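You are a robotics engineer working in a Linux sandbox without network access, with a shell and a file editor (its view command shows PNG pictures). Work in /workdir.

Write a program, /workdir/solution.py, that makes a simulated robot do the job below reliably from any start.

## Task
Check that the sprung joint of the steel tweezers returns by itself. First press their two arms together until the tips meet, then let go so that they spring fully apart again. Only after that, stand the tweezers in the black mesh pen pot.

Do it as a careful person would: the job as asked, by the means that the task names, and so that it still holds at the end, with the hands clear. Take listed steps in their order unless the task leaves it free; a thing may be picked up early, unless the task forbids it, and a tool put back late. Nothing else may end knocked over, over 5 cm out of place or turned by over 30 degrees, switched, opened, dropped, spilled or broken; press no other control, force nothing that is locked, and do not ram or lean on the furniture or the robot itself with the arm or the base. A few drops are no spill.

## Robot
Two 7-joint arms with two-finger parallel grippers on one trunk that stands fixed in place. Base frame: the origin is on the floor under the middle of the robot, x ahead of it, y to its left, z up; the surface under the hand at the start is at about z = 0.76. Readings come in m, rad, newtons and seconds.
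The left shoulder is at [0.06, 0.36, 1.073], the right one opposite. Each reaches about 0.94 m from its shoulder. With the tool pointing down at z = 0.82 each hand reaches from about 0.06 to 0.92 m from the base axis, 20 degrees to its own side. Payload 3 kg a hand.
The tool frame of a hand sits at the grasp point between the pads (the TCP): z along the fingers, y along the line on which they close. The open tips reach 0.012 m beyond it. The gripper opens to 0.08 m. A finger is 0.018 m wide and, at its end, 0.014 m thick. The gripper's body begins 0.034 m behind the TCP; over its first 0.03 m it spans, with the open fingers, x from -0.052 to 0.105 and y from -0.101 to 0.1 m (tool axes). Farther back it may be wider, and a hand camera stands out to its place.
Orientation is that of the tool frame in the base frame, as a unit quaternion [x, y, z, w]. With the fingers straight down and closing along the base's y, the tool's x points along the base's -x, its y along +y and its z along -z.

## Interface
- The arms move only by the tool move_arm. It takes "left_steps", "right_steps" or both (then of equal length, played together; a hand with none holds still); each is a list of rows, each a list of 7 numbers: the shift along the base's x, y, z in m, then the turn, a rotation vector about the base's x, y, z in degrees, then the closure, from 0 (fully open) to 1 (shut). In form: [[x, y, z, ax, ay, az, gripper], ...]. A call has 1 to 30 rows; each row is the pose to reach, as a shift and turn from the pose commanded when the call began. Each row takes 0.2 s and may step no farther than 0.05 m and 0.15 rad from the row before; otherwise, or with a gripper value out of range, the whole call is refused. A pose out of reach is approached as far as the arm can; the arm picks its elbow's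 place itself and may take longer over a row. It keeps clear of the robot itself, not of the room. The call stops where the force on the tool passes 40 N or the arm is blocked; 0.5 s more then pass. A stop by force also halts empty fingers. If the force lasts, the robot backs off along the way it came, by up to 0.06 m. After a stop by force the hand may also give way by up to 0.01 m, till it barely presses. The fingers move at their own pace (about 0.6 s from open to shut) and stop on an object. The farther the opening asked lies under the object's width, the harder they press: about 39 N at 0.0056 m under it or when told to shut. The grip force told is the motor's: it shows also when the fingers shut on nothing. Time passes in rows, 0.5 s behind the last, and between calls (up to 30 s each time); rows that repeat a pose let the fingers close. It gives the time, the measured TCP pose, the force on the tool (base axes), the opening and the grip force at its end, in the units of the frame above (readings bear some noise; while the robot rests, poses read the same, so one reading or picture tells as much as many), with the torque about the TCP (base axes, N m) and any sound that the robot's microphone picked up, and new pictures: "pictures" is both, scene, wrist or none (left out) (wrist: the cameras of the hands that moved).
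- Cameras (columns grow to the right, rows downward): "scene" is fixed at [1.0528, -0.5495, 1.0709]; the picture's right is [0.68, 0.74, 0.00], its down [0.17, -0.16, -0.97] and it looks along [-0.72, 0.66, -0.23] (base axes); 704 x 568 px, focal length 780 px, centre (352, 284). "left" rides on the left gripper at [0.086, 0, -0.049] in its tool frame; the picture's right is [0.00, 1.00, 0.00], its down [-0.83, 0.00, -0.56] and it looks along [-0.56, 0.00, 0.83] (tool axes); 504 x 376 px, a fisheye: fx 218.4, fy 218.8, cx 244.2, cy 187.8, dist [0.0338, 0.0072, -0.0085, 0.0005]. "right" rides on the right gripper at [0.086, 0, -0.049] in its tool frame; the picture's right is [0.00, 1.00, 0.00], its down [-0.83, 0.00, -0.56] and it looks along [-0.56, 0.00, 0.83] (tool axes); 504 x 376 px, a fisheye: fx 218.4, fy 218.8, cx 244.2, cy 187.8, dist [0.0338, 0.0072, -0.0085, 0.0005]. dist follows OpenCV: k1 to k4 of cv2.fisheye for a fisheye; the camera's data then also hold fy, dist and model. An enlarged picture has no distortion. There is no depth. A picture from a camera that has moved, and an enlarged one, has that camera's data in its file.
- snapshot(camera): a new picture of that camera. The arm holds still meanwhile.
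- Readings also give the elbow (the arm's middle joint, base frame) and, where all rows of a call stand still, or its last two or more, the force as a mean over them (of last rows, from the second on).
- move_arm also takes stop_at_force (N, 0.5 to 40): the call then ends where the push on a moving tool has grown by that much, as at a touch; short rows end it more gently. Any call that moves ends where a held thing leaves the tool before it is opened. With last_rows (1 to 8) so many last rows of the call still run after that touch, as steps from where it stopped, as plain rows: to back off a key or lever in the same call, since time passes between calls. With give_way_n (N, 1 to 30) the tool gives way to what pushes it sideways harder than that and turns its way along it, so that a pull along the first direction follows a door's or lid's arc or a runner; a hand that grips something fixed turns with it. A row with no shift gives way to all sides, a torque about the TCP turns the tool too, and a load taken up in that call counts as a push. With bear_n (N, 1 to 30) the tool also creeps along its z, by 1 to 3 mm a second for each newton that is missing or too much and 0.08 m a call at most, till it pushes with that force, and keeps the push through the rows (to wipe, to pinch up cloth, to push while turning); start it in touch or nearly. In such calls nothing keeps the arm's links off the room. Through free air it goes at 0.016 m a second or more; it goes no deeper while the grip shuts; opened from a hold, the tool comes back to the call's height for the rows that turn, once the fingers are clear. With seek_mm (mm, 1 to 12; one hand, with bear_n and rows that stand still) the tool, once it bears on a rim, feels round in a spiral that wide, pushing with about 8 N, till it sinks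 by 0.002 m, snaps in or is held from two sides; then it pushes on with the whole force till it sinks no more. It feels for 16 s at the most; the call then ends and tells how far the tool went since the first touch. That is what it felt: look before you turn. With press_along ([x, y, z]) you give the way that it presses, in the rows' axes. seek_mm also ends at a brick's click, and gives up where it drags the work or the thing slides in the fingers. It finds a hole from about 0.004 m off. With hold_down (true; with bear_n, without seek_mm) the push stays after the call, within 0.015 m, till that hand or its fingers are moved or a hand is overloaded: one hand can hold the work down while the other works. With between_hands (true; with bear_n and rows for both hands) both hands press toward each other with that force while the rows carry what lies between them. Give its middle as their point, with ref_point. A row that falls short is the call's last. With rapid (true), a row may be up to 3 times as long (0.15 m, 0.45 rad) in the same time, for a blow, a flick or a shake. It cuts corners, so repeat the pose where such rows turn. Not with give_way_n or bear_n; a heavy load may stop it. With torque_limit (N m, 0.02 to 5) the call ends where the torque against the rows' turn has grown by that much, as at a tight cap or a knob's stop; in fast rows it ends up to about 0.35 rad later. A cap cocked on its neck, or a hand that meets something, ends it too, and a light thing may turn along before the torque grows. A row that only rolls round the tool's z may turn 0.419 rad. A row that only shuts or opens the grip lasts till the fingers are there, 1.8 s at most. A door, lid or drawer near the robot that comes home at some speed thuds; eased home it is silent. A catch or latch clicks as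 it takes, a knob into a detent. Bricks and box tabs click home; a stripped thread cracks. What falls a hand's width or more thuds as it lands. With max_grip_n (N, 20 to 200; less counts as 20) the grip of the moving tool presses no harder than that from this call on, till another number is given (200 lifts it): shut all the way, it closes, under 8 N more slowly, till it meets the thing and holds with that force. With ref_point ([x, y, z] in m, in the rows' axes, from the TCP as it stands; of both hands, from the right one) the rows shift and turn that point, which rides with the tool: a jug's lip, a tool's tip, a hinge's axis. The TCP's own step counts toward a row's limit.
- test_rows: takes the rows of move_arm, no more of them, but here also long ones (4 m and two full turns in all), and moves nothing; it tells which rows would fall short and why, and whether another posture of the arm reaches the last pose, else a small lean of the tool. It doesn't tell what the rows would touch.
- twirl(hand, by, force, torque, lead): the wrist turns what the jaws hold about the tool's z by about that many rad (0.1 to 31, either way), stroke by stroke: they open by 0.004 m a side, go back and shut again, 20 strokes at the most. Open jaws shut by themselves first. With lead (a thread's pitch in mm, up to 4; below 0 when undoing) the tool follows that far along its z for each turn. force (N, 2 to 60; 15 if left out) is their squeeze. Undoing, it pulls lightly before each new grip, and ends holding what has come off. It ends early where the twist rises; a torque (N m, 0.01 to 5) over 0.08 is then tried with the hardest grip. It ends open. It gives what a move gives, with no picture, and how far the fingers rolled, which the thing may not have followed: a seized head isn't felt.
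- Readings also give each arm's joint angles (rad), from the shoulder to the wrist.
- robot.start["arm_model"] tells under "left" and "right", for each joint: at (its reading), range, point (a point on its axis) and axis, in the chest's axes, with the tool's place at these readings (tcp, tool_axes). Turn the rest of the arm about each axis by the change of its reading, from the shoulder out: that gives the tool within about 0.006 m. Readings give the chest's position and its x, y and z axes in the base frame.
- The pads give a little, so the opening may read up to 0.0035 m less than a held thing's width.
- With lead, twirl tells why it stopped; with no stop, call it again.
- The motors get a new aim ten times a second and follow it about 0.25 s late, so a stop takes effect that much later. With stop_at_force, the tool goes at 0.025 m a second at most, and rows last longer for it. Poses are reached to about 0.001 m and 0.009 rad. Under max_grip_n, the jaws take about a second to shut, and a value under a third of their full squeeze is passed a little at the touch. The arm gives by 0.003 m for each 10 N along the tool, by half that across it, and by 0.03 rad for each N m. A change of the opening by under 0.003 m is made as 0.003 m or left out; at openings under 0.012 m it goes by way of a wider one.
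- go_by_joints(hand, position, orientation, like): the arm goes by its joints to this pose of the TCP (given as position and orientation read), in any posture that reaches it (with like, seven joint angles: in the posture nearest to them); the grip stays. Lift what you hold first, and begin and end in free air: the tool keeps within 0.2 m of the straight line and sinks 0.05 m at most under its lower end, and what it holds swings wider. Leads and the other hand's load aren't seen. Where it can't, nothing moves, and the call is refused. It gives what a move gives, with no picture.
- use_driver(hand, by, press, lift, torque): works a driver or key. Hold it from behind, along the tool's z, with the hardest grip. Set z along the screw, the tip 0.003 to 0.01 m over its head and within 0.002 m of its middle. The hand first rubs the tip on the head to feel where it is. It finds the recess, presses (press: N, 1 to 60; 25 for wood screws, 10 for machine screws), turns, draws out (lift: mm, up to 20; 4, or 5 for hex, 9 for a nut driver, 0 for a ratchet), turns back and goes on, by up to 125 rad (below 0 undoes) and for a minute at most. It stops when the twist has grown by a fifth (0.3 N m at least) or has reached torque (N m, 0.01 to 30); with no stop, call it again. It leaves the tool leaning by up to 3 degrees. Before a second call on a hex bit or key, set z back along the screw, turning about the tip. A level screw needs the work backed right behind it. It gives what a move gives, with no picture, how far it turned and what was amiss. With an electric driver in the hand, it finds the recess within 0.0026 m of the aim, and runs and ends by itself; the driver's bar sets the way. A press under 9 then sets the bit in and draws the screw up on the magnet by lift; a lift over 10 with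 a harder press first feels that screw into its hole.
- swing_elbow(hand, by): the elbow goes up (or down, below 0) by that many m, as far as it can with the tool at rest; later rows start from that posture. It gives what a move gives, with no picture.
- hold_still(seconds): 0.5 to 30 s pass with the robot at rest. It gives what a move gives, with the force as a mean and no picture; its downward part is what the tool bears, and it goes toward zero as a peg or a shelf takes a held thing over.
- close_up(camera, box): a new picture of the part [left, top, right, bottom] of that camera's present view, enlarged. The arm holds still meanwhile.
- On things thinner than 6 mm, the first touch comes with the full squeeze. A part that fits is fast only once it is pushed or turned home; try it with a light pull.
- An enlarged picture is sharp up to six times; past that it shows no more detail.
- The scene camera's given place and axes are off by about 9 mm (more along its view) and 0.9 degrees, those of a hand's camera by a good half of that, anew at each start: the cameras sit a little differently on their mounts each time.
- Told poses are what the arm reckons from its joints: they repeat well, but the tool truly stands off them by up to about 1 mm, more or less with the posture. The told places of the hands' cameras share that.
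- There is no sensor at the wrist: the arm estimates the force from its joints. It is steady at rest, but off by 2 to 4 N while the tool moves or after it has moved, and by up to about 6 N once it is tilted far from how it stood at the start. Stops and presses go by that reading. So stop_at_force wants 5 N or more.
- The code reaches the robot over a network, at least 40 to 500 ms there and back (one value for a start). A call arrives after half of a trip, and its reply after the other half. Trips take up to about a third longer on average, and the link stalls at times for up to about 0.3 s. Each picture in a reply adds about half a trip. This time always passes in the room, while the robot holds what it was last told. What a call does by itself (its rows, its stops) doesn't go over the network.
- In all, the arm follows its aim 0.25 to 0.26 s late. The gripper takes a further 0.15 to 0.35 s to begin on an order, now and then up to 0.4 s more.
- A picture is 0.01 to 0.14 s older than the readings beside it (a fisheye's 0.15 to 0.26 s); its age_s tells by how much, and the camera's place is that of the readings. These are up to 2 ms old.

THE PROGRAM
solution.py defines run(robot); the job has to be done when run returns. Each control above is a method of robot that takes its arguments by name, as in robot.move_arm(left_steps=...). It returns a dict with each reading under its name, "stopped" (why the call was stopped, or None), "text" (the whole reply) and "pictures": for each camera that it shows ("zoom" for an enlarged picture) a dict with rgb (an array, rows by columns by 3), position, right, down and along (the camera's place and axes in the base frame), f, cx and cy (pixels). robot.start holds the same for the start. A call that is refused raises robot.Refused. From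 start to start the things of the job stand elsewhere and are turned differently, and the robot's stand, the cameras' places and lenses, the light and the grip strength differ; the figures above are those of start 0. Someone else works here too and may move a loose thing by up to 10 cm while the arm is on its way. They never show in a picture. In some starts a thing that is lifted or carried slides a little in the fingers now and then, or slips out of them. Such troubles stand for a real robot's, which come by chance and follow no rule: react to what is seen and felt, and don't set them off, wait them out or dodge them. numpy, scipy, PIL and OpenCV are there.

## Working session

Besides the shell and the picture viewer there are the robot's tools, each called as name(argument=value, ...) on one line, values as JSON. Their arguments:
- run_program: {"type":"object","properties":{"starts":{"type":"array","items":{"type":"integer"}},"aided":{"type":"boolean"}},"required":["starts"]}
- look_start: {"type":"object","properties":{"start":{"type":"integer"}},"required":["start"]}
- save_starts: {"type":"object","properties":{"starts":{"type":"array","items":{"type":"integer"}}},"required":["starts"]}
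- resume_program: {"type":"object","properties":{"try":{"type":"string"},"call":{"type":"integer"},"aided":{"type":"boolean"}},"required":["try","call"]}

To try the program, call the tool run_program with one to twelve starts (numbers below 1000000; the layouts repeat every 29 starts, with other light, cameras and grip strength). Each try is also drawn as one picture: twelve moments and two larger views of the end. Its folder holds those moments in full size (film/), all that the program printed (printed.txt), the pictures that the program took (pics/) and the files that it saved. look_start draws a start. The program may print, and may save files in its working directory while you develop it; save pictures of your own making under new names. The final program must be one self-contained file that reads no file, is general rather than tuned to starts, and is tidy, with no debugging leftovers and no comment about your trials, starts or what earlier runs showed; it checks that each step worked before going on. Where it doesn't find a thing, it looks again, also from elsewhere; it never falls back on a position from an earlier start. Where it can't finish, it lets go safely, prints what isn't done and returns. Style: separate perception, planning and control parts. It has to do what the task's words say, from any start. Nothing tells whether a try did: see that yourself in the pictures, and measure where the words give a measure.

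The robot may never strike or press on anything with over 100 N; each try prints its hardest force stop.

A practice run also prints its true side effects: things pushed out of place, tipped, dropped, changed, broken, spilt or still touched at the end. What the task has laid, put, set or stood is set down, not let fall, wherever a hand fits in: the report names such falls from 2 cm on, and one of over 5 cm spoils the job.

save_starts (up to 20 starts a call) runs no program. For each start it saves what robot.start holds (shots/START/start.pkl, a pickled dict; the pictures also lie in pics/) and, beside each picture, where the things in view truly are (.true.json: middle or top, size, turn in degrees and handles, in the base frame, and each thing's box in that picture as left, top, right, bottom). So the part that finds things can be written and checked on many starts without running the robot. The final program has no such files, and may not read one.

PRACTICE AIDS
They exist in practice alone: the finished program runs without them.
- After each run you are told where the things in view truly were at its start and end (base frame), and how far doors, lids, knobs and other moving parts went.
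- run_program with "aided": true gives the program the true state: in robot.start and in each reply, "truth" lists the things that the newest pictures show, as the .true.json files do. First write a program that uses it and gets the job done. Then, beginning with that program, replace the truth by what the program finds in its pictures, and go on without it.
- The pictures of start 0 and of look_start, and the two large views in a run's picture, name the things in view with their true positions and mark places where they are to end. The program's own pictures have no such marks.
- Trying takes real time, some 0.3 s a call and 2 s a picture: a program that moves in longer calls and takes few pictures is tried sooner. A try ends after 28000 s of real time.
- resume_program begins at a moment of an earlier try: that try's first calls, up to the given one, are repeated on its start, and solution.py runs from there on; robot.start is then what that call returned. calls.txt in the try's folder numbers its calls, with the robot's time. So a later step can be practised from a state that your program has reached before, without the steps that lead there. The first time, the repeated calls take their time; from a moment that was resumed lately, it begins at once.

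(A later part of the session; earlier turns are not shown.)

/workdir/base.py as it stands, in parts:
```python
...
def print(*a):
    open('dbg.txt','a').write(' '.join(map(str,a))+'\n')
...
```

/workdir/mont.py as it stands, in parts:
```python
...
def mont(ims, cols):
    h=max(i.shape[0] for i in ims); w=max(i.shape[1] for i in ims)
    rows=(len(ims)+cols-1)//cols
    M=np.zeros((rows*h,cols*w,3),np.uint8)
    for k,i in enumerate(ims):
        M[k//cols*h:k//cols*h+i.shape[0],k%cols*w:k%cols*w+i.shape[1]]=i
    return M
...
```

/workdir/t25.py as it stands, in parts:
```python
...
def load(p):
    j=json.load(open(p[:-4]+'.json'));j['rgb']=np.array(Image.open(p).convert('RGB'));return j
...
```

```bash
cd /workdir && cmp solution.py main_v6.py && echo same && ls runs | grep '^024' && for d in runs/024_start*; do echo "== $d: calls $(wc -l < $d/calls.txt) snapshots $(grep -c snapshot $d/calls.txt) zooms $(ls $d/pics | grep -c 'zoom.png')"; cat $d/printed.txt | head -8; done; ls runs/024_start408877 runs/024_start408877/pics; cat mont.py
```

```text
same
024_start109644
024_start12790
024_start191406
024_start286035
024_start361958
024_start408877
024_start5017
024_start58022
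024_start655120
024_start73561
024_start847203
024_start930412
== runs/024_start109644: calls 68 snapshots 5 zooms 14
Done: the tips met and sprang apart, and the tweezers stand in the pot.
== runs/024_start12790: calls 65 snapshots 4 zooms 14
Done: the tips met and sprang apart, and the tweezers stand in the pot.
== runs/024_start191406: calls 72 snapshots 4 zooms 14
Done: the tips met and sprang apart, and the tweezers stand in the pot.
== runs/024_start286035: calls 66 snapshots 4 zooms 14
Done: the tips met and sprang apart, and the tweezers stand in the pot.
== runs/024_start361958: calls 64 snapshots 4 zooms 14
Done: the tips met and sprang apart, and the tweezers stand in the pot.
== runs/024_start408877: calls 86 snapshots 6 zooms 14
Done: the tips met and sprang apart, and the tweezers stand in the pot.
== runs/024_start5017: calls 65 snapshots 4 zooms 14
Done: the tips met and sprang apart, and the tweezers stand in the pot.
== runs/024_start58022: calls 65 snapshots 4 zooms 14
Done: the tips met and sprang apart, and the tweezers stand in the pot.
== runs/024_start655120: calls 64 snapshots 4 zooms 14
Done: the tips met and sprang apart, and the tweezers stand in the pot.
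== runs/024_start73561: calls 65 snapshots 4 zooms 14
Done: the tips met and sprang apart, and the tweezers stand in the pot.
== runs/024_start847203: calls 64 snapshots 4 zooms 14
Done: the tips met and sprang apart, and the tweezers stand in the pot.
== runs/024_start930412: calls 64 snapshots 4 zooms 14
Done: the tips met and sprang apart, and the tweezers stand in the pot.
runs/024_start408877:
calls.txt
film
film.png
pics
printed.txt
solution.py

runs/024_start408877/pics:
000_left.json
000_left.png
000_right.json
000_right.png
000_scene.json
000_scene.png
005_zoom.json
005_zoom.png
008_zoom.json
008_zoom.png
009_scene.json
009_scene.png
017_right.json
017_right.png
021_zoom.json
021_zoom.png
027_zoom.json
027_zoom.png
030_zoom.json
030_zoom.png
031_zoom.json
031_zoom.png
037_zoom.json
037_zoom.png
043_zoom.json
043_zoom.png
046_zoom.json
046_zoom.png
048_zoom.json
048_zoom.png
054_zoom.json
054_zoom.png
060_zoom.json
060_zoom.png
063_zoom.json
063_zoom.png
071_right.json
071_right.png
077_right.json
077_right.png
084_right.json
084_right.png
093_right.json
093_right.png
101_zoom.json
101_zoom.png
import pickle, json, numpy as np, cv2
from PIL import Image
def mont(ims, cols):
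    h=max(i.shape[0] for i in ims); w=max(i.shape[1] for i in ims)
    rows=(len(ims)+cols-1)//cols
    M=np.zeros((rows*h,cols*w,3),np.uint8)
    for k,i in enumerate(ims):
        M[k//cols*h:k//cols*h+i.shape[0],k%cols*w:k%cols*w+i.shape[1]]=i
    return M
if __name__=='__main__':
    D=[pickle.load(open(f'shots/{s}/start.pkl','rb')) for s in range(29)]
    for c in ['scene','right','left']:
        for a in (0,15):
            ims=[]
            for s in range(a,min(29,a+15)):
                i=D[s]['pictures'][c]['rgb']
                i=cv2.resize(i,(400,int(400*i.shape[0]/i.shape[1])),interpolation=cv2.INTER_AREA)
                cv2.putText(i,str(s),(5,20),0,0.7,(255,255,0),2)
                ims.append(i)
            Image.fromarray(mont(ims,4)).save(f'v/m_{c}_{a}.png')
    i=D[0]['pictures']['scene']['rgb'][430:520,230:400]
    Image.fromarray(cv2.resize(i,None,fx=6,fy=6,interpolation=cv2.INTER_CUBIC)).save('v/tw0.png')
```

```bash
cd /workdir && cut -c1-150 runs/024_start408877/calls.txt
```

```text
1 3.4 s move_arm
2 3.7 s test_rows
3 6.5 s move_arm
4 6.8 s close_up
5 7.1 s test_rows
6 11.3 s move_arm
7 11.5 s close_up
8 12.1 s snapshot
9 13.0 s test_rows
10 13.2 s test_rows
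11 13.5 s test_rows
12 13.7 s test_rows
13 19.2 s move_arm
14 20.2 s move_arm
15 20.4 s snapshot
16 21.0 s test_rows
17 24.3 s move_arm
18 24.5 s close_up
19 28.0 s move_arm
20 28.2 s test_rows
21 28.4 s test_rows
22 33.4 s move_arm
23 33.6 s close_up
24 39.6 s move_arm
25 39.8 s close_up
26 40.6 s close_up
27 43.5 s move_arm
28 43.7 s test_rows
29 44.9 s move_arm
30 47.1 s move_arm
31 47.3 s close_up
32 49.0 s move_arm
33 50.9 s move_arm
34 53.6 s move_arm
35 54.7 s move_arm
36 54.9 s close_up
37 58.5 s move_arm
38 58.7 s close_up
39 60.9 s move_arm
40 61.1 s close_up
41 63.1 s move_arm
42 63.3 s test_rows
43 64.5 s move_arm
44 66.6 s move_arm
45 66.8 s close_up
46 68.4 s move_arm
47 70.4 s move_arm
48 73.0 s move_arm
49 74.2 s move_arm
50 74.4 s close_up
51 76.8 s move_arm
52 77.0 s close_up
53 79.5 s move_arm
54 79.8 s test_rows
55 80.0 s test_rows
56 80.2 s test_rows
57 80.5 s test_rows
58 85.8 s move_arm
59 86.0 s snapshot
60 86.4 s test_rows
61 86.7 s test_rows
62 86.9 s test_rows
63 87.1 s test_rows
64 88.4 s move_arm
65 88.7 s snapshot
66 89.8 s test_rows
67 90.0 s test_rows
68 90.3 s test_rows
69 90.5 s test_rows
70 91.8 s move_arm
71 92.1 s snapshot
72 93.2 s test_rows
73 93.4 s test_rows
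74 93.7 s test_rows
75 93.9 s test_rows
76 96.0 s move_arm
77 101.2 s move_arm
78 103.3 s move_arm
79 103.5 s snapshot
80 105.8 s move_arm
81 107.8 s move_arm
82 109.5 s move_arm
83 109.8 s test_rows
84 110.0 s test_rows
85 112.8 s move_arm
86 113.0 s close_up
```

```bash
cd /workdir && cat > t_last.py <<'E'
import glob, numpy as np, cv2
from PIL import Image
from mont import mont
S=[58022,191406,73561,408877,12790,655120,286035,930412,5017,361958,847203,109644]
def fit(p,lab,w=330,h=250):
    i=np.array(Image.open(p).convert('RGB')); s=min(w/i.shape[1],h/i.shape[0])
    i=cv2.resize(i,None,fx=s,fy=s,interpolation=cv2.INTER_AREA); cv2.putText(i,lab,(4,18),0,0.55,(255,255,0),2); return i
for k in (0,6):
    ims=[]
    for s in S[k:k+6]:
        z=sorted(glob.glob(f'runs/024_start{s}/pics/*zoom.png')); r=sorted(glob.glob(f'runs/024_start{s}/pics/*right.png'))
        ims+=[fit(z[8],f'{s} pressed'),fit(z[9],'let go'),fit(r[2],'over pot'),fit(z[-1],'end')]
    Image.fromarray(mont(ims,4)).save(f'v/last_{k}.png')
ims=[]
for s in (408877,109644):
    r=sorted(glob.glob(f'runs/024_start{s}/pics/*right.png'))
    ims+=[fit(p,f'{s} {p[-13:-4]}',504,376) for p in r[2:]]
Image.fromarray(mont(ims,4)).save('v/last_reaim.png')
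E
python3 t_last.py; grep -n "def \|^class " solution.py | sed -n 1,140p
```

```text
30:def heading(angle):
34:def turn_about(axis, angle):
38:def nearest_turn(angle, near):
43:def at_height(point, z):
47:def circle(count):
51:def plane_grid(centre, half_size, step, z):
58:class Pose:
68:    def read(cls, position, quaternion, near_azimuth):
74:    def angles(self):
78:    def axes(self):
81:    def to_base(self, points):
84:    def to_tool(self, points):
87:    def shifted(self, shift):
90:    def at_height(self, z):
93:    def placing(self, tool_point, target):
102:class View:
105:    def __init__(self, picture):
111:    def rgb(self):
114:    def project(self, points):
127:    def sample(self, image, points):
132:    def sample_clear(self, image, points):
136:    def hides(self, points):
140:class HandView(View):
143:    def __init__(self, picture, tool, mount_error):
149:    def carried_to(self, tool):
156:    def hides(self, points):
163:def table_texture(view, grid):
172:def matched_rays(a, b):
193:def fit_mount_error(views):
197:    def on_table(view, rays, x):
203:    def misfit(x):
218:def climb(score, start, steps, rounds=6):
237:class Tweezers:
246:    def point(self, along):
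250:    def centre(self):
253:    def turned(self, angle):
257:    def distance(self, other):
262:class Hold:
268:    def point(self, along):
272:    def pivoted(self, angle):
278:def outline(lie, pitch_mm=2.5):
298:def steel_image(view):
304:def stripe_evidence(view, image, centres, across, half):
314:def fit_tweezers(view, image, guess, free=()):
326:    def score(tries):
338:def tweezers_guesses(view, image, centre, half_size):
364:def find_tweezers(view, centre, half_size):
369:    def best_of(tries):
378:def measure_squeeze(view, tweezers):
387:def height_error(view, tweezers):
396:def measure_hold(view, hold):
403:    def fit_at(pivot):
418:class Pot:
422:    def distance(self, points):
427:def blackness_image(view):
433:def pot_evidence(view, image, centres, count):
436:    def ring(radius, z):
445:def find_pot(view, centre, half_size):
456:def find_on_rim(view, pot):
462:def floor_contrast(view, pot):
503:def polar_from_shoulder(point):
508:def path(start, waypoints, step, turn):
520:def overhead_route(start, end):
525:def looking_pose(spot, azimuth, tilt, distance):
529:def looking_poses(spot, distance):
536:def within_work_area(places, margin=0.0):
540:def search_spots(likely):
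546:def clears_pot(pose, pot):
555:class Grasp:
564:    def over(self, tweezers):
569:    def spares(self, pot, tweezers):
584:def handy_place(home, pot):
590:def places_aside(pot, tweezers):
597:def rim_grasps(pot):
606:class Placing:
614:def placings(pot, hold):
638:class Arm:
641:    def __init__(self, robot, side):
649:    def _note(self, reply):
655:    def _steps(self, poses):
665:    def reaches(self, waypoints):
669:    def move(self, *waypoints, step=0.04, **guard):
681:    def grip(self, closure, **limit):
685:    def look(self):
689:    def look_closely(self, centre, radius):
716:class Unfinished(Exception):
720:class Job:
721:    def __init__(self, robot):
727:    def travel(self, poses):
735:    def rise(self, z=SAFE_Z):
738:    def calibrate_camera(self):
747:    def correct_camera_height(self):
757:    def search(self, name, find, likely, hinted, seen):
771:    def search_pot(self):
772:        def find(spot):
779:    def search_tweezers(self, likely):
780:        def find(spot):
785:    def see_tweezers(self, half_size):
795:    def has_tweezers(self):
798:    def can_take(self, grasp):
802:    def touch_down(self, over):
810:    def lay_down(self, grasp):
817:    def slide_pot(self, places):
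832:    def fetch(self):
853:    def come_over(self, grasp):
877:    def read_squeeze(self):
882:    def straddle(self, grasp):
894:    def pick_up(self):
908:    def plan_placing(self):
914:    def confirm_hold(self, view):
922:    def confirm_pot(self, view):
933:    def aim_at_pot(self):
944:    def lower_into_pot(self):
953:    def release_and_withdraw(self):
958:    def views_into_pot(self):
970:    def take_off_rim(self, tweezers):
983:    def check_outcome(self, set_down):
1002:    def prepare(self):
1011:    def test_spring(self):
1025:    def stand_in_pot(self):
1038:    def let_go_safely(self):
1045:def run(robot):
```

View /workdir/v/last_0.png

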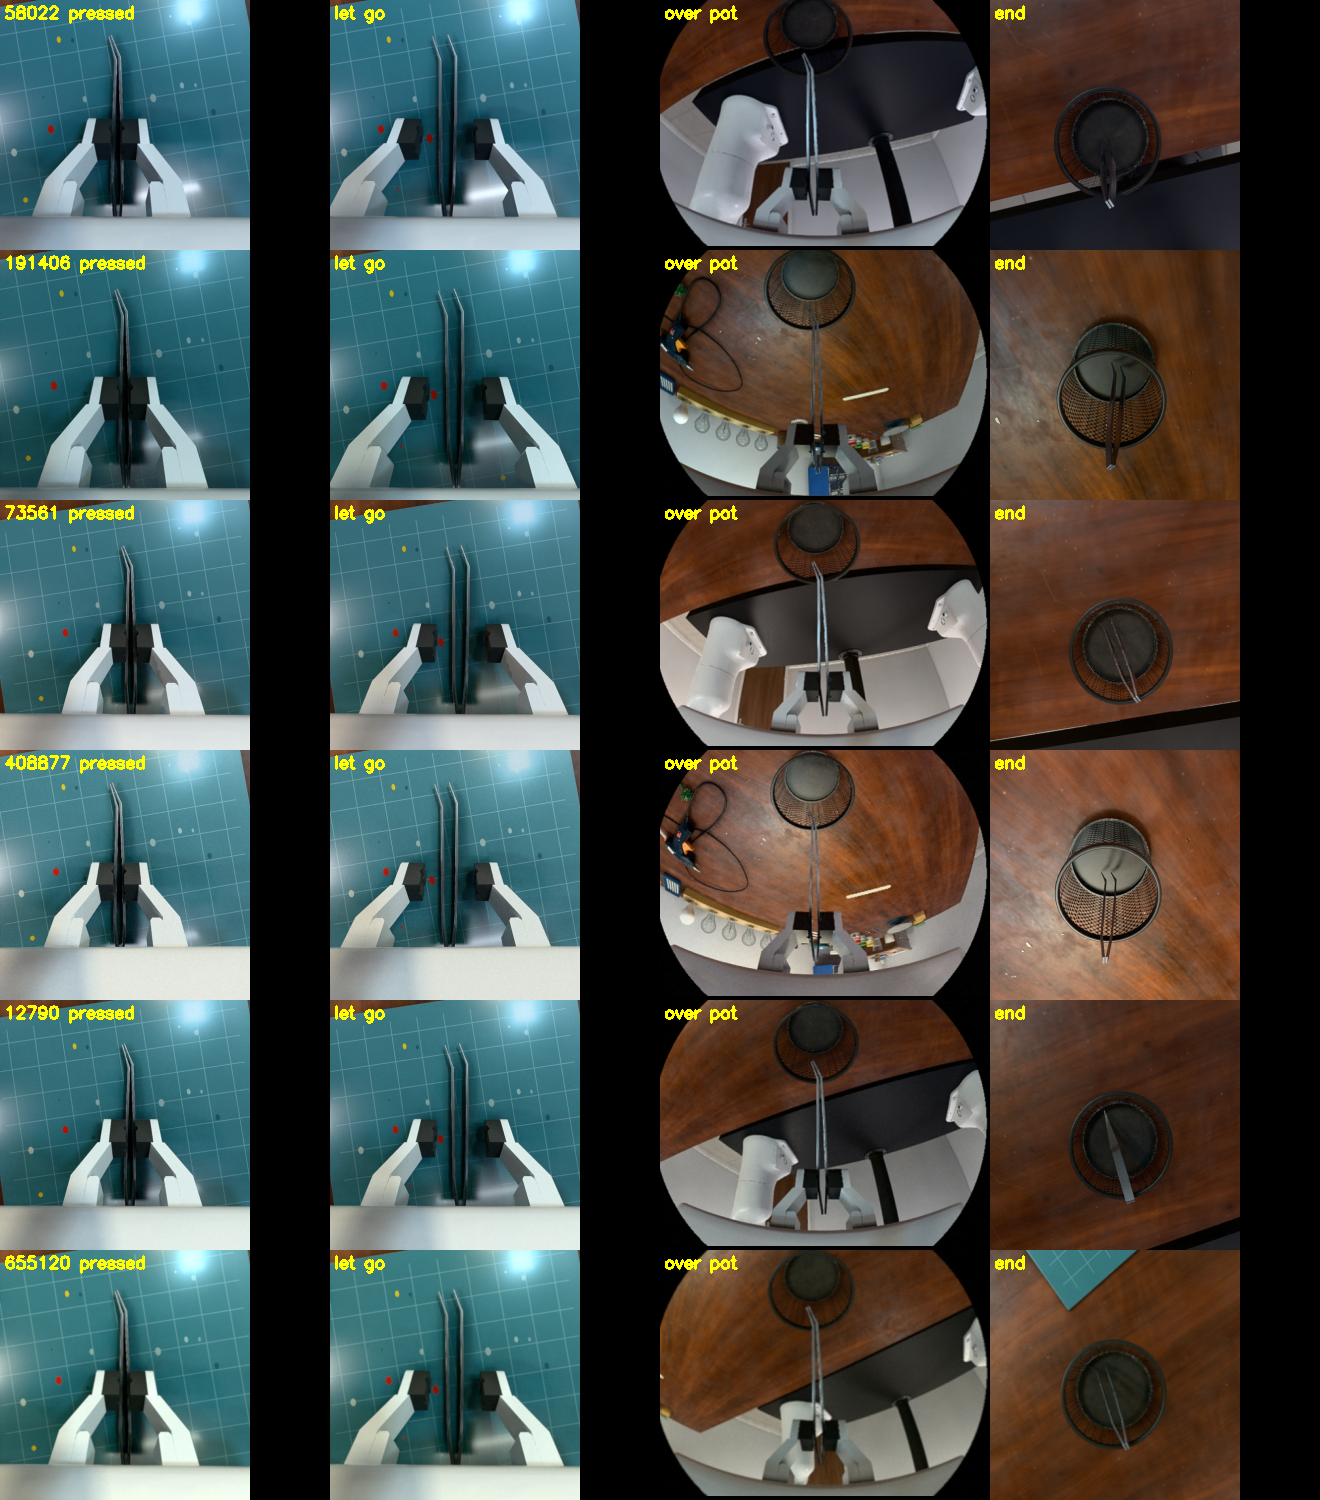

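View /workdir/v/last_6.png

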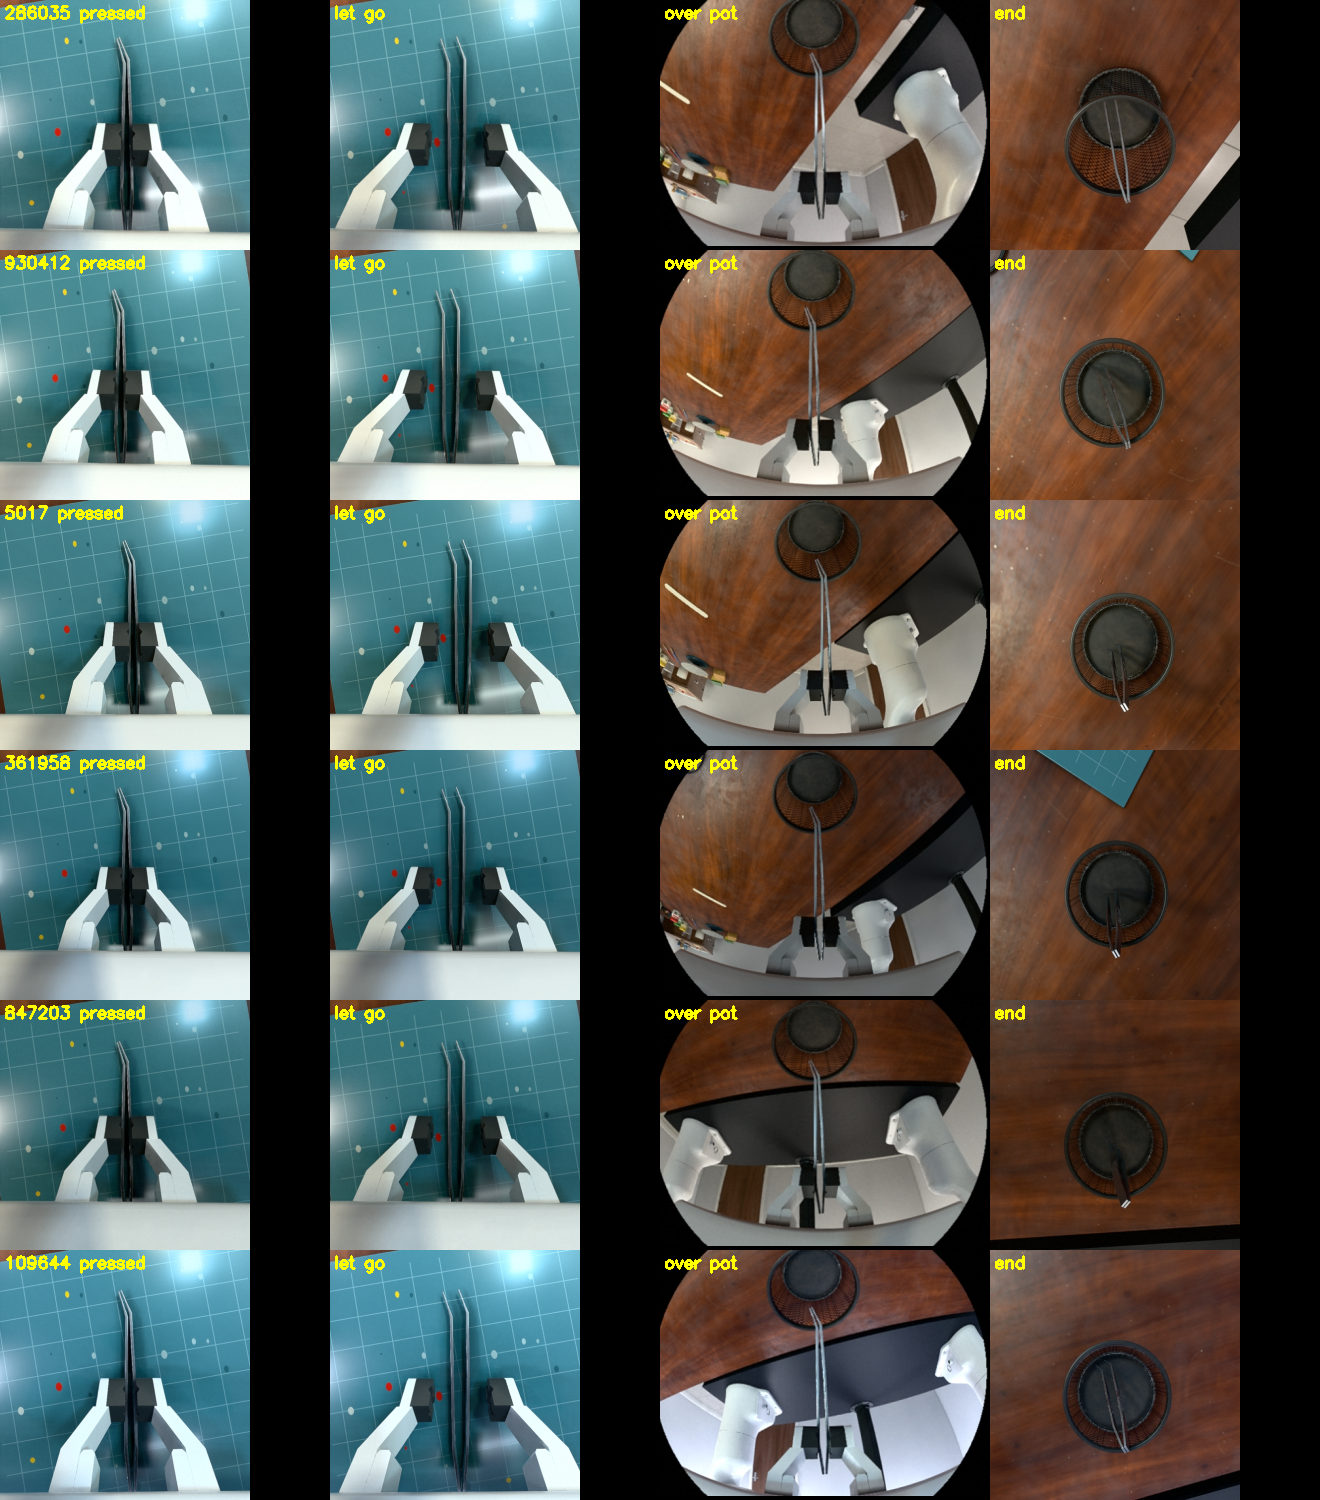

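View /workdir/v/last_reaim.png

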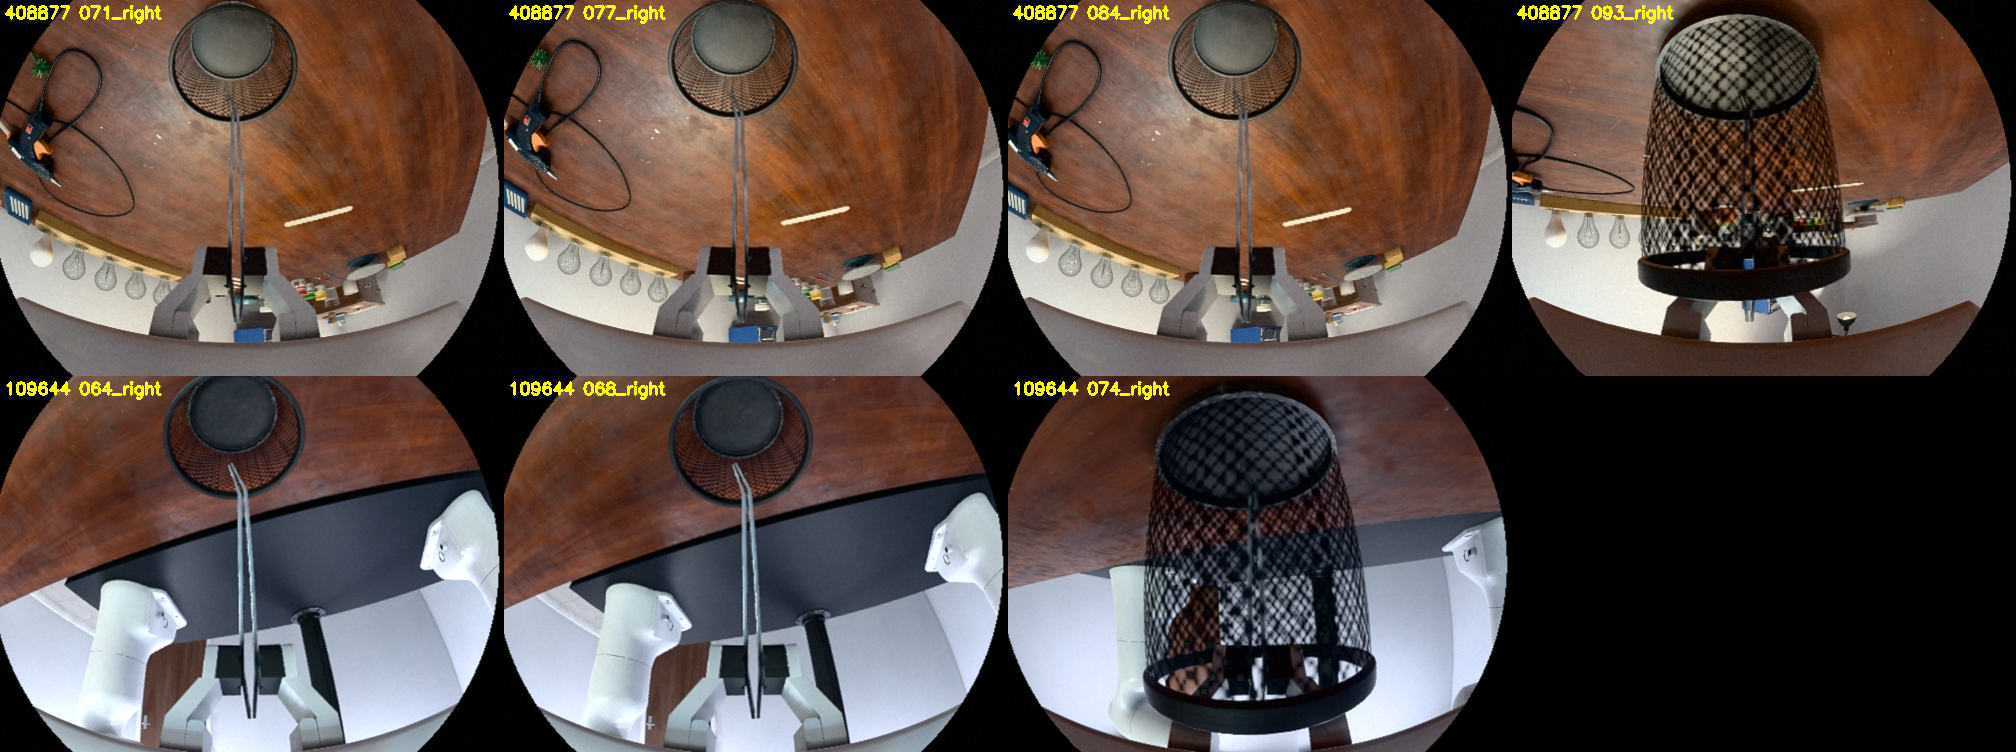

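```bash
cd /workdir && sed -n 135,162p solution.py; sed -n 258,277p solution.py; sed -n 394,416p solution.py; sed -n 890,953p solution.py; cat t25.py | head -40
cat > t_last2.py <<'E'
import glob, numpy as np, cv2
from PIL import Image
from mont import mont
S=[58022,191406,73561,408877,12790,655120,286035,930412,5017,361958,847203,109644]
ims=[]
for s in S:
    z=sorted(glob.glob(f'runs/024_start{s}/pics/*zoom.png'))
    i=np.array(Image.open(z[8]).convert('RGB')); h,w=i.shape[:2]
    c=i[int(.10*h):int(.32*h),int(.38*w):int(.60*w)]
    c=cv2.resize(c,(320,320),interpolation=cv2.INTER_CUBIC); cv2.putText(c,str(s),(4,18),0,0.55,(255,255,0),2); ims.append(c)
Image.fromarray(mont(ims,4)).save('v/last_tips.png')
E
python3 t_last2.py
```

```text
    def hides(self, points):
        return False


class HandView(View):
    """A picture of a hand camera, with the pose of the tool and the error of the camera's mount."""

    def __init__(self, picture, tool, mount_error):
        super().__init__(picture)
        self.tool = tool
        self.origin = self.origin + tool.axes @ mount_error[:3]
        self.axes = Rotation.from_rotvec(tool.axes @ mount_error[3:]).as_matrix() @ self.axes

    def carried_to(self, tool):
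        """The same picture, as if the hand had stood elsewhere with all that it shows."""
        view = copy(self)
        view.tool, view.origin = tool, tool.to_base(self.tool.to_tool(self.origin))
        view.axes = tool.axes @ self.tool.axes.T @ self.axes
        return view

    def hides(self, points):
        """Whether the rays to these points pass the fingertips or behind them."""
        eye = self.tool.to_tool(self.origin)
        rays = self.tool.to_tool(points) - eye
        return rays[..., 0] * (0.016 - eye[2]) < (0.014 - eye[0]) * rays[..., 2]


        return max(np.linalg.norm(self.point(s) - other.point(s)) for s in (0, LENGTH))


@dataclass(frozen=True)
class Hold:
    """How tweezers sit in the hand, told by the pose that the hand would have if they lay on the table."""

    pose: Pose
    tweezers: Tweezers

    def point(self, along):
        """A point of the tweezers, in the tool frame."""
        return self.pose.to_tool(self.tweezers.point(along))

    def pivoted(self, angle):
        pinch = at_height(self.pose.position, LYING_Z)
        tilted = replace(self.pose, tilt=self.pose.tilt + angle)
        return replace(self, pose=tilted.placing(self.pose.to_tool(pinch), pinch))




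def measure_hold(view, hold):
    """Refit held tweezers, which may have slid between the fingers or pivoted there.

    Their heel is in the fingers' shade, so dark stripes count too. One view hardly tells a small
    pivot from a slide, so the hold that is known is favoured."""
    image = np.dstack([steel_image(view), -0.4 * np.log(view.rgb.mean(2) + 20)])

    def fit_at(pivot):
        pose = hold.pivoted(np.radians(pivot)).pose
        carried = view.carried_to(pose)
        tweezers = fit_tweezers(carried, image, hold.tweezers)
        pixels = np.linalg.norm(carried.project(tweezers.point(LENGTH)) - carried.project(tweezers.heel))
        return (tweezers.score - 0.15) * pixels * max(1 - 0.02 * abs(pivot), 0.87), Hold(pose, tweezers)

    return max(map(fit_at, np.arange(-20, 70, 2.5)), key=lambda fit: fit[0])[1]


# ---------------------------------------------------------------------------------------------
# Perception: the pot
# ---------------------------------------------------------------------------------------------

                return
            self.rise()
        raise Unfinished("the fingers cannot get astride the tweezers")

    def pick_up(self):
        for _ in range(ATTEMPTS):
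            self.straddle(HOLDING)
            self.arm.grip(SHUT, max_grip_n=200)
            seen = self.read_squeeze() if self.has_tweezers() else None
            if seen:
                self.hold = Hold(self.arm.pose, seen)
                self.rise(SAFE_Z + 0.01)
                if self.has_tweezers():
                    return
        raise Unfinished("the tweezers do not stay in the fingers")

    # At the pot

    def plan_placing(self):
        for placing in placings(self.pot, self.hold):
            if self.arm.reaches([placing.look, placing.hover, placing.down]):
                return placing
        raise Unfinished("the pot is out of reach")

    def confirm_hold(self, view):
        """Tells whether the tweezers sit in the hand as expected, and notes how if they do not."""
        seen = measure_hold(view, self.hold)
        moved = np.linalg.norm(seen.point(LENGTH) - self.hold.point(LENGTH))
        if seen.tweezers.score > HOLD_SEEN and moved > 0.005:
            self.hold = seen
        return self.hold is not seen

    def confirm_pot(self, view):
        """Tells whether the pot stands about where expected, and finds it again if it does not."""
        near, anywhere = (find_pot(view, self.pot.centre, size) for size in (0.006, 0.13))
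        if near.score > max(POT_STILL_THERE, anywhere.score - 0.1):
            self.pot = near
        elif anywhere.score > POT_SEEN:
            self.pot = anywhere
        else:
            self.search_pot()
        return self.pot is near

    def aim_at_pot(self):
        """Carry the tips over the pot until a look bears out the pot's place and the hold."""
        for _ in range(2 * ATTEMPTS):
            arrived = self.arm.move(self.plan_placing().look)
            if not self.has_tweezers():
                break
            view = self.arm.look()
            if arrived and self.confirm_pot(view) and self.confirm_hold(view):
                return True
        return False

    def lower_into_pot(self):
        """Tells whether the held tweezers have come to the floor of the pot."""
        placing = self.plan_placing()
        if self.arm.move(placing.hover) and self.arm.move(placing.down.shifted(0.01 * UP), stop_at_force=8):
            self.arm.move(placing.down, step=0.002, stop_at_force=5)
        gap = self.arm.pose.to_base(self.hold.point(LENGTH))[2] - POT_FLOOR_Z
        return (self.has_tweezers() and gap < 0.013
                and find_pot(self.arm.look(), self.pot.centre, 0.008).score > POT_STILL_THERE)

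    def release_and_withdraw(self):
import glob,json,cv2,numpy as np,sys
from PIL import Image
from main import *
from mont import mont
def load(p):
    j=json.load(open(p[:-4]+'.json'));j['rgb']=np.array(Image.open(p).convert('RGB'));return j
def view(p):
    return HandView(load(p),Pose(np.array([0,0,3.0]),0.0),np.zeros(6))
HandView.hides=lambda s,p:False
if __name__=='__main__':
    v=view(sorted(glob.glob('runs/022_start29022/pics/*zoom.png'))[-1])
    pot=find_pot(v,np.array([0.226,0.138,0.76]),0.03);t=find_on_rim(v,pot);print(pot,t,pot.distance(t.centre),floor_contrast(v,pot))
    im=np.uint8(v.rgb).copy()
    for s in np.linspace(0,LENGTH,7): cv2.circle(im,tuple(int(x) for x in v.project(t.point(s)+(RIM_Z-TABLE_Z)*UP)),4,(0,255,0),1)
    Image.fromarray(cv2.resize(im,None,fx=0.7,fy=0.7)).save('v/a.png')
```

View /workdir/v/last_tips.png

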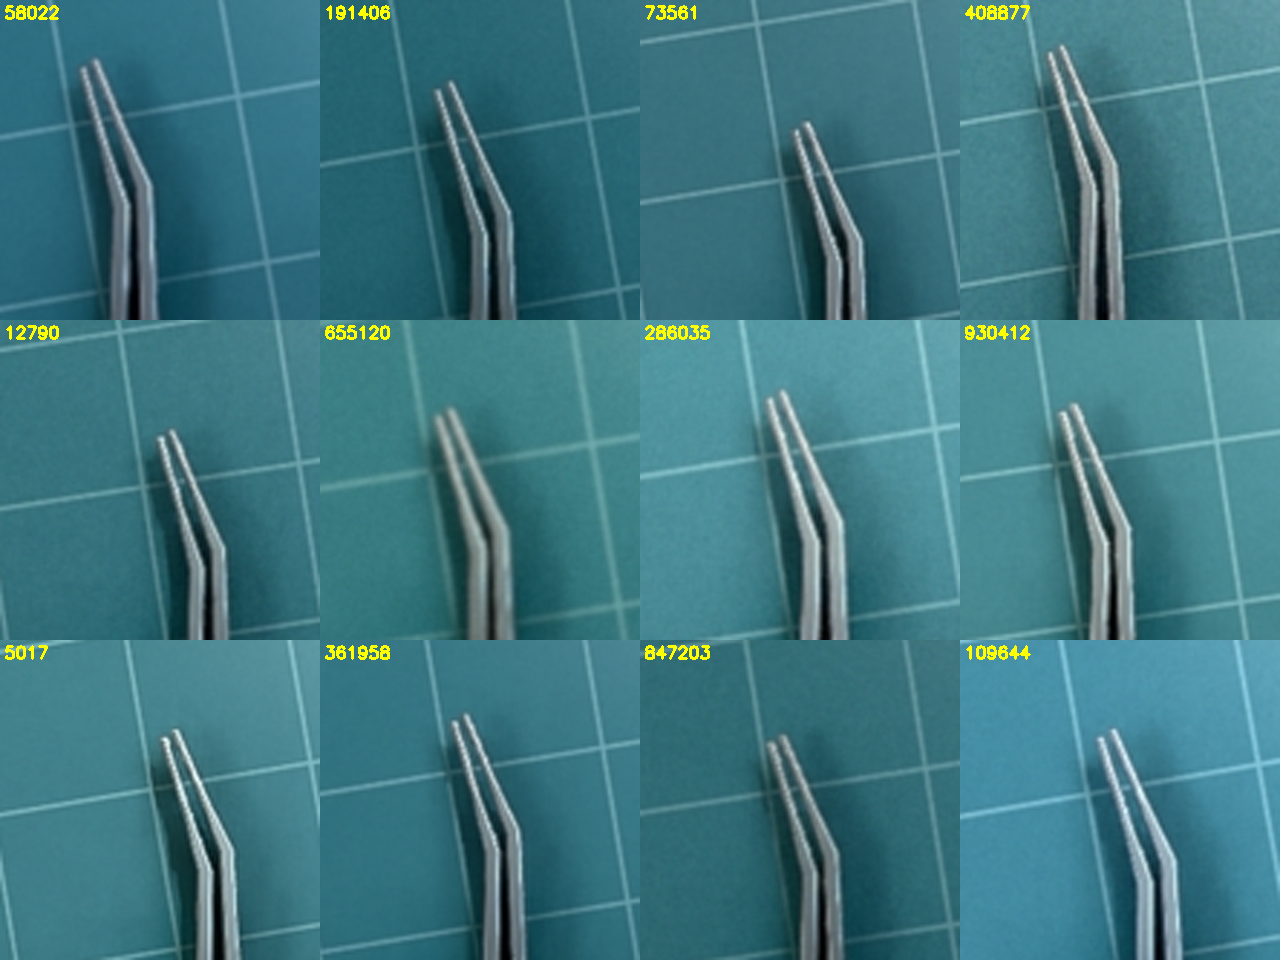

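```bash
cd /workdir && f=$(ls shots/0/pics/*.true.json | head -1); python3 - <<E
import json
j=json.load(open("$f"))
L=j if isinstance(j,list) else j.get('things',j)
for t in (L if isinstance(L,list) else L.items()):
    if 'tweez' in json.dumps(t): print(t)
E
sed -n 1,28p solution.py; sed -n 278,297p solution.py; sed -n 376,386p solution.py; sed -n 1008,1024p solution.py; grep -n "HOLDING\|PRESSING" solution.py | head
cat > t_last3.py <<'E'
import glob,json,numpy as np,cv2
from PIL import Image
from main import View
from t25 import load
S=[58022,191406,73561,408877,12790,655120,286035,930412,5017,361958,847203,109644]
# Both pictures are from the same hand camera; warp the look over the pot into the grasp's enlarged picture.
out=[]
for s in S:
    d=f'runs/024_start{s}/pics/'
    zp=sorted(glob.glob(d+'*zoom.png'))[-2]; rp=sorted(glob.glob(d+'*right.png'))[2]
    print(s,zp[-12:],rp[-13:], {k:(np.round(v,3).tolist() if not isinstance(v,str) else v) for k,v in json.load(open(zp[:-4]+'.json')).items()} if s==S[0] else '')
E
python3 t_last3.py; ls -t t*.py | head; grep -l "strip" t*.py
```

```text
{'name': 'tweezers arm', 'centre': [0.591, -0.166, 0.767], 'moves': 'turns', 'axis': [0.0, 0.0, 1.0], 'pivot': [0.581, -0.216, 0.767], 'now': -0.0, 'shut_open': [0.0, 4.0], 'box': [25, 88, 73, 114]}
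{'name': 'tweezers', 'centre': [0.584, -0.156, 0.767], 'size': [0.011, 0.124, 0.008], 'yaw': 0.0, 'tilt': 0, 'foot_top_z': [0.763, 0.771], 'box': [25, 87, 71, 108]}
"""Test the spring of the steel tweezers, then stand them in the black mesh pen pot.

The right hand does the job by its own camera; the left hand keeps out of its way.
Lengths are in m and angles in rad, in the base frame unless said otherwise.
"""
from contextlib import suppress
from copy import copy
from dataclasses import dataclass, replace
from itertools import combinations, product

import cv2
import numpy as np
from scipy.optimize import least_squares
from scipy.spatial.transform import Rotation

# ---------------------------------------------------------------------------------------------
# Geometry
# ---------------------------------------------------------------------------------------------

UP = np.array([0.0, 0.0, 1.0])
TABLE_Z = 0.76
LENGTH = 0.124
LYING_Z = TABLE_Z + 0.0055
FULL_SPREAD = np.radians(4.0)
POT_RADIUS = 0.04
POT_FLOOR_Z = TABLE_Z + 0.004
RIM_Z = TABLE_Z + 0.096

def outline(lie, pitch_mm=2.5):
    """Cross-sections of the tweezers as seen from above.

    Gives their places (along from the heel, left, up), their half widths and their arm
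    (1 left, -1 right, 0 both). The tables are in mm."""
    if lie == FLAT:
        s = np.arange(1, 123, pitch_mm)
        half = np.interp(s, [0, 25, 70, 108, 124], [3.7, 4.1, 4.1, 2, 0.5])
        rows = [[s, 0 * s, np.interp(s, [0, 25, 108], [1, 4, 6]), half, 0 * s]]
    else:
        rows = []
        for arm, bend, tip in ((1, 106.5, 122), (-1, 109, 123.5)):
            s = np.arange(1, tip, pitch_mm)
            left = np.interp(s, [0, 25, 70, bend, tip], [0.9 * arm, 4 * arm, 4.7 * arm, 5 * arm, 5 * arm + 5.1])
            half = np.interp(s, [bend, tip], [0.8, 0.4])
            rows.append([s, lie * left, np.interp(s, [70, 124], [4, 0.5]), half, 0 * s + lie * arm])
    table = np.hstack(rows).T
    return table[:, :3] / 1000, table[:, 3] / 1000, table[:, 4]




def measure_squeeze(view, tweezers):
    """Refit tweezers that lie between the fingers, together with how far their arms are shut."""
    image = steel_image(view)
    guesses = [replace(tweezers, heel=tweezers.heel + shift * heading(tweezers.azimuth + np.pi / 2), squeeze=squeeze)
               for shift, squeeze in product((0, -0.003, 0.003), (0, 1))]
    free = () if tweezers.lie == FLAT else ("squeeze",)
    return max((fit_tweezers(view, image, guess, free) for guess in guesses), key=lambda fit: fit.score)


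        self.home = self.tweezers
        self.correct_camera_height()

    def test_spring(self):
        """Press the arms together where the tweezers lie, let go, and see them spring apart."""
        for _ in range(ATTEMPTS):
            self.straddle(SQUEEZING)
            before = self.tweezers
            self.arm.grip(SHUT, max_grip_n=20)
            pressed = self.read_squeeze() if self.has_tweezers() else None
            self.arm.grip(ASTRIDE)
            after = self.read_squeeze()
            self.tweezers = after or before
            if pressed and after and pressed.squeeze > 0.8 and after.squeeze < max(before.squeeze, 0) + 0.12:
                return
        raise Unfinished("the tips were not seen to meet and to spring apart again")

579:HOLDING = Grasp(0.028)      # clear of the taper, yet at the rim when the tweezers stand in the pot
587:    return next((place for place in places if SQUEEZING.spares(pot, place) and HOLDING.spares(pot, place)), home)
749:        self.come_over(HOLDING)
896:            self.straddle(HOLDING)
1033:                self.lay_down(HOLDING)
1041:            self.lay_down(HOLDING)
58022 059_zoom.png 066_right.png {'position': [0.589, -0.047, 0.87], 'right': [0.99, -0.14, -0.005], 'down': [-0.14, -0.99, -0.013], 'along': [-0.003, 0.013, -1.0], 'f': 320.2, 'cx': 249.8, 'cy': 217.4, 'age_s': 0.252}
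191406 061_zoom.png 069_right.png 
73561 058_zoom.png 064_right.png 
408877 063_zoom.png 071_right.png 
12790 061_zoom.png 068_right.png 
655120 058_zoom.png 065_right.png 
286035 060_zoom.png 066_right.png 
930412 058_zoom.png 065_right.png 
5017 061_zoom.png 068_right.png 
361958 058_zoom.png 065_right.png 
847203 058_zoom.png 065_right.png 
109644 058_zoom.png 064_right.png 
t_last3.py
t_last2.py
t_last.py
t26.py
t25.py
t24.py
t23.py
t22.py
t21.py
t20.py
t13.py
```

```bash
cd /workdir && sed -n 102,131p solution.py; sed -n 554,582p solution.py; cat > t_last3.py <<'E'
import glob,json,numpy as np,cv2
from PIL import Image
from scipy.optimize import minimize
from scipy.spatial.transform import Rotation as R
from t25 import load
from mont import mont
S=[58022,191406,73561,408877,12790,655120,286035,930412,5017,361958,847203,109644]
def warp(z,r,rot):
    h,w=z['rgb'].shape[:2]; u,v=np.meshgrid(np.arange(w),np.arange(h))
    d=np.dstack([(u-z['cx'])/z['f'],(v-z['cy'])/z['f'],np.ones_like(u,float)])@R.from_rotvec(rot).as_matrix().T
    rr=np.hypot(d[...,0],d[...,1])+1e-9; th=np.arctan2(rr,d[...,2]); k=r['dist']
    td=th*(1+k[0]*th**2+k[1]*th**4+k[2]*th**6+k[3]*th**8)
    return cv2.remap(r['rgb'],np.float32(r['cx']+r['f']*td*d[...,0]/rr),np.float32(r['cy']+r['fy']*td*d[...,1]/rr),cv2.INTER_CUBIC)
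def edges(i):
    g=cv2.GaussianBlur(np.float32(i).mean(2),(0,0),1.5); e=np.hypot(cv2.Sobel(g,-1,1,0),cv2.Sobel(g,-1,0,1)); return np.sqrt(e)
ims=[]
for s in S:
    d=f'runs/024_start{s}/pics/'
    z=load(sorted(glob.glob(d+'*zoom.png'))[-2]); r=load(sorted(glob.glob(d+'*right.png'))[2])
    h,w=z['rgb'].shape[:2]; m=np.zeros((h,w),bool); m[int(.6*h):,int(.15*w):int(.85*w)]=True
    ez=edges(z['rgb'])[m]
    f=lambda x:-np.corrcoef(ez,edges(warp(z,r,x))[m])[0,1]
    x=min(([a,b,0] for a in np.arange(-.2,.6,.015) for b in np.arange(-.09,.091,.015)),key=f)
    x=minimize(f,x,method='Nelder-Mead',options=dict(initial_simplex=np.vstack([x,x+.01*np.eye(3)]),maxfev=120)).x
    W=warp(z,r,x); a,b=int(.38*w),int(.62*w)
    c=cv2.resize(np.hstack([z['rgb'][:,a:b],W[:,a:b]]),(330,620),interpolation=cv2.INTER_CUBIC)
    for y in range(0,620,20): c[y,160:170]=(255,0,0)
    cv2.putText(c,str(s),(4,18),0,0.55,(255,255,0),2); ims.append(c); print(s,np.round(x,3),round(-f(x),2))
Image.fromarray(mont(ims,6)).save('v/last_slide.png')
E
python3 t_last3.py
```

```text
class View:
    """A picture and the place it was taken from."""

    def __init__(self, picture):
        self.picture = picture
        self.origin = np.asarray(picture["position"])
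        self.axes = np.column_stack([picture[name] for name in ("right", "down", "along")])

    @property
    def rgb(self):
        return np.asarray(self.picture["rgb"], np.float32)

    def project(self, points):
        lens = self.picture
        x, y, z = np.moveaxis((points - self.origin) @ self.axes, -1, 0)
        if lens.get("model") == "fisheye":
            radius = np.hypot(x, y) + 1e-12
            angle = np.arctan2(radius, z)
            scale = angle * np.polyval([*lens["dist"][::-1], 1.0], angle ** 2) / radius
            scale = np.where(angle < 1.1, scale, 1e4)
        else:
            scale = 1.0 / np.maximum(z, 1e-4)
        return np.stack([lens["cx"] + lens["f"] * scale * x,
                         lens["cy"] + lens.get("fy", lens["f"]) * scale * y], -1)

    def sample(self, image, points):
        """What a grey image of this view shows at an array of points; NaN outside the picture."""
        pixels = np.clip(self.project(points) - 0.5, -9, 9999).astype(np.float32)
        return cv2.remap(image, pixels, None, cv2.INTER_LINEAR, borderValue=np.nan)

@dataclass(frozen=True)
class Grasp:
    """How the fingers take lying tweezers: how far from the heel, at which tilt, with the camera
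    side toward the tips or turned about, and how far askew."""

    along: float
    tilt: float = GRASP_TILT
    turn: float = 0.0
    askew: float = 0.0

    def over(self, tweezers):
        place = at_height(tweezers.point(self.along), OVER_Z)
        inward = polar_from_shoulder(place)[1] + np.pi
        return Pose(place, nearest_turn(tweezers.azimuth + self.turn + self.askew, inward), self.tilt)

    def spares(self, pot, tweezers):
        """Whether the hand stays clear of the pot, and so do the tweezers as the fingers swing them straight."""
        arms = np.linspace(0, LENGTH, 13)[:, None] - self.along
        swung = tweezers.point(self.along) + arms * heading(tweezers.azimuth + self.askew)
        if self.askew and pot.distance(swung).min() < POT_RADIUS + 0.02:
            return False
        return clears_pot(self.over(tweezers).at_height(TOUCH_Z), pot)


SQUEEZING = Grasp(0.06)     # on the ribs
HOLDING = Grasp(0.028)      # clear of the taper, yet at the rim when the tweezers stand in the pot
MAKESHIFTS = [Grasp(along, *np.radians([tilt, turn, askew])) for askew, along, tilt, turn
              in product((0, 30, -30), (0.055, 0.08, 0.028), (20, 0, 35), (0, 180))]

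58022 [ 0.001 -0.001  0.002] 0.48
191406 [ 0.001 -0.002 -0.   ] 0.46
73561 [ 0.002 -0.002 -0.   ] 0.51
408877 [ 0.002 -0.002 -0.001] 0.43
12790 [ 0.002 -0.003 -0.002] 0.44
655120 [ 0.    -0.003 -0.002] 0.44
286035 [ 0.001 -0.001 -0.001] 0.42
930412 [ 0.001 -0.001 -0.   ] 0.47
5017 [ 0.002 -0.003 -0.001] 0.42
361958 [ 0.002 -0.002 -0.001] 0.47
847203 [ 0.001 -0.001  0.001] 0.42
109644 [ 0.002 -0.002 -0.001] 0.48
```

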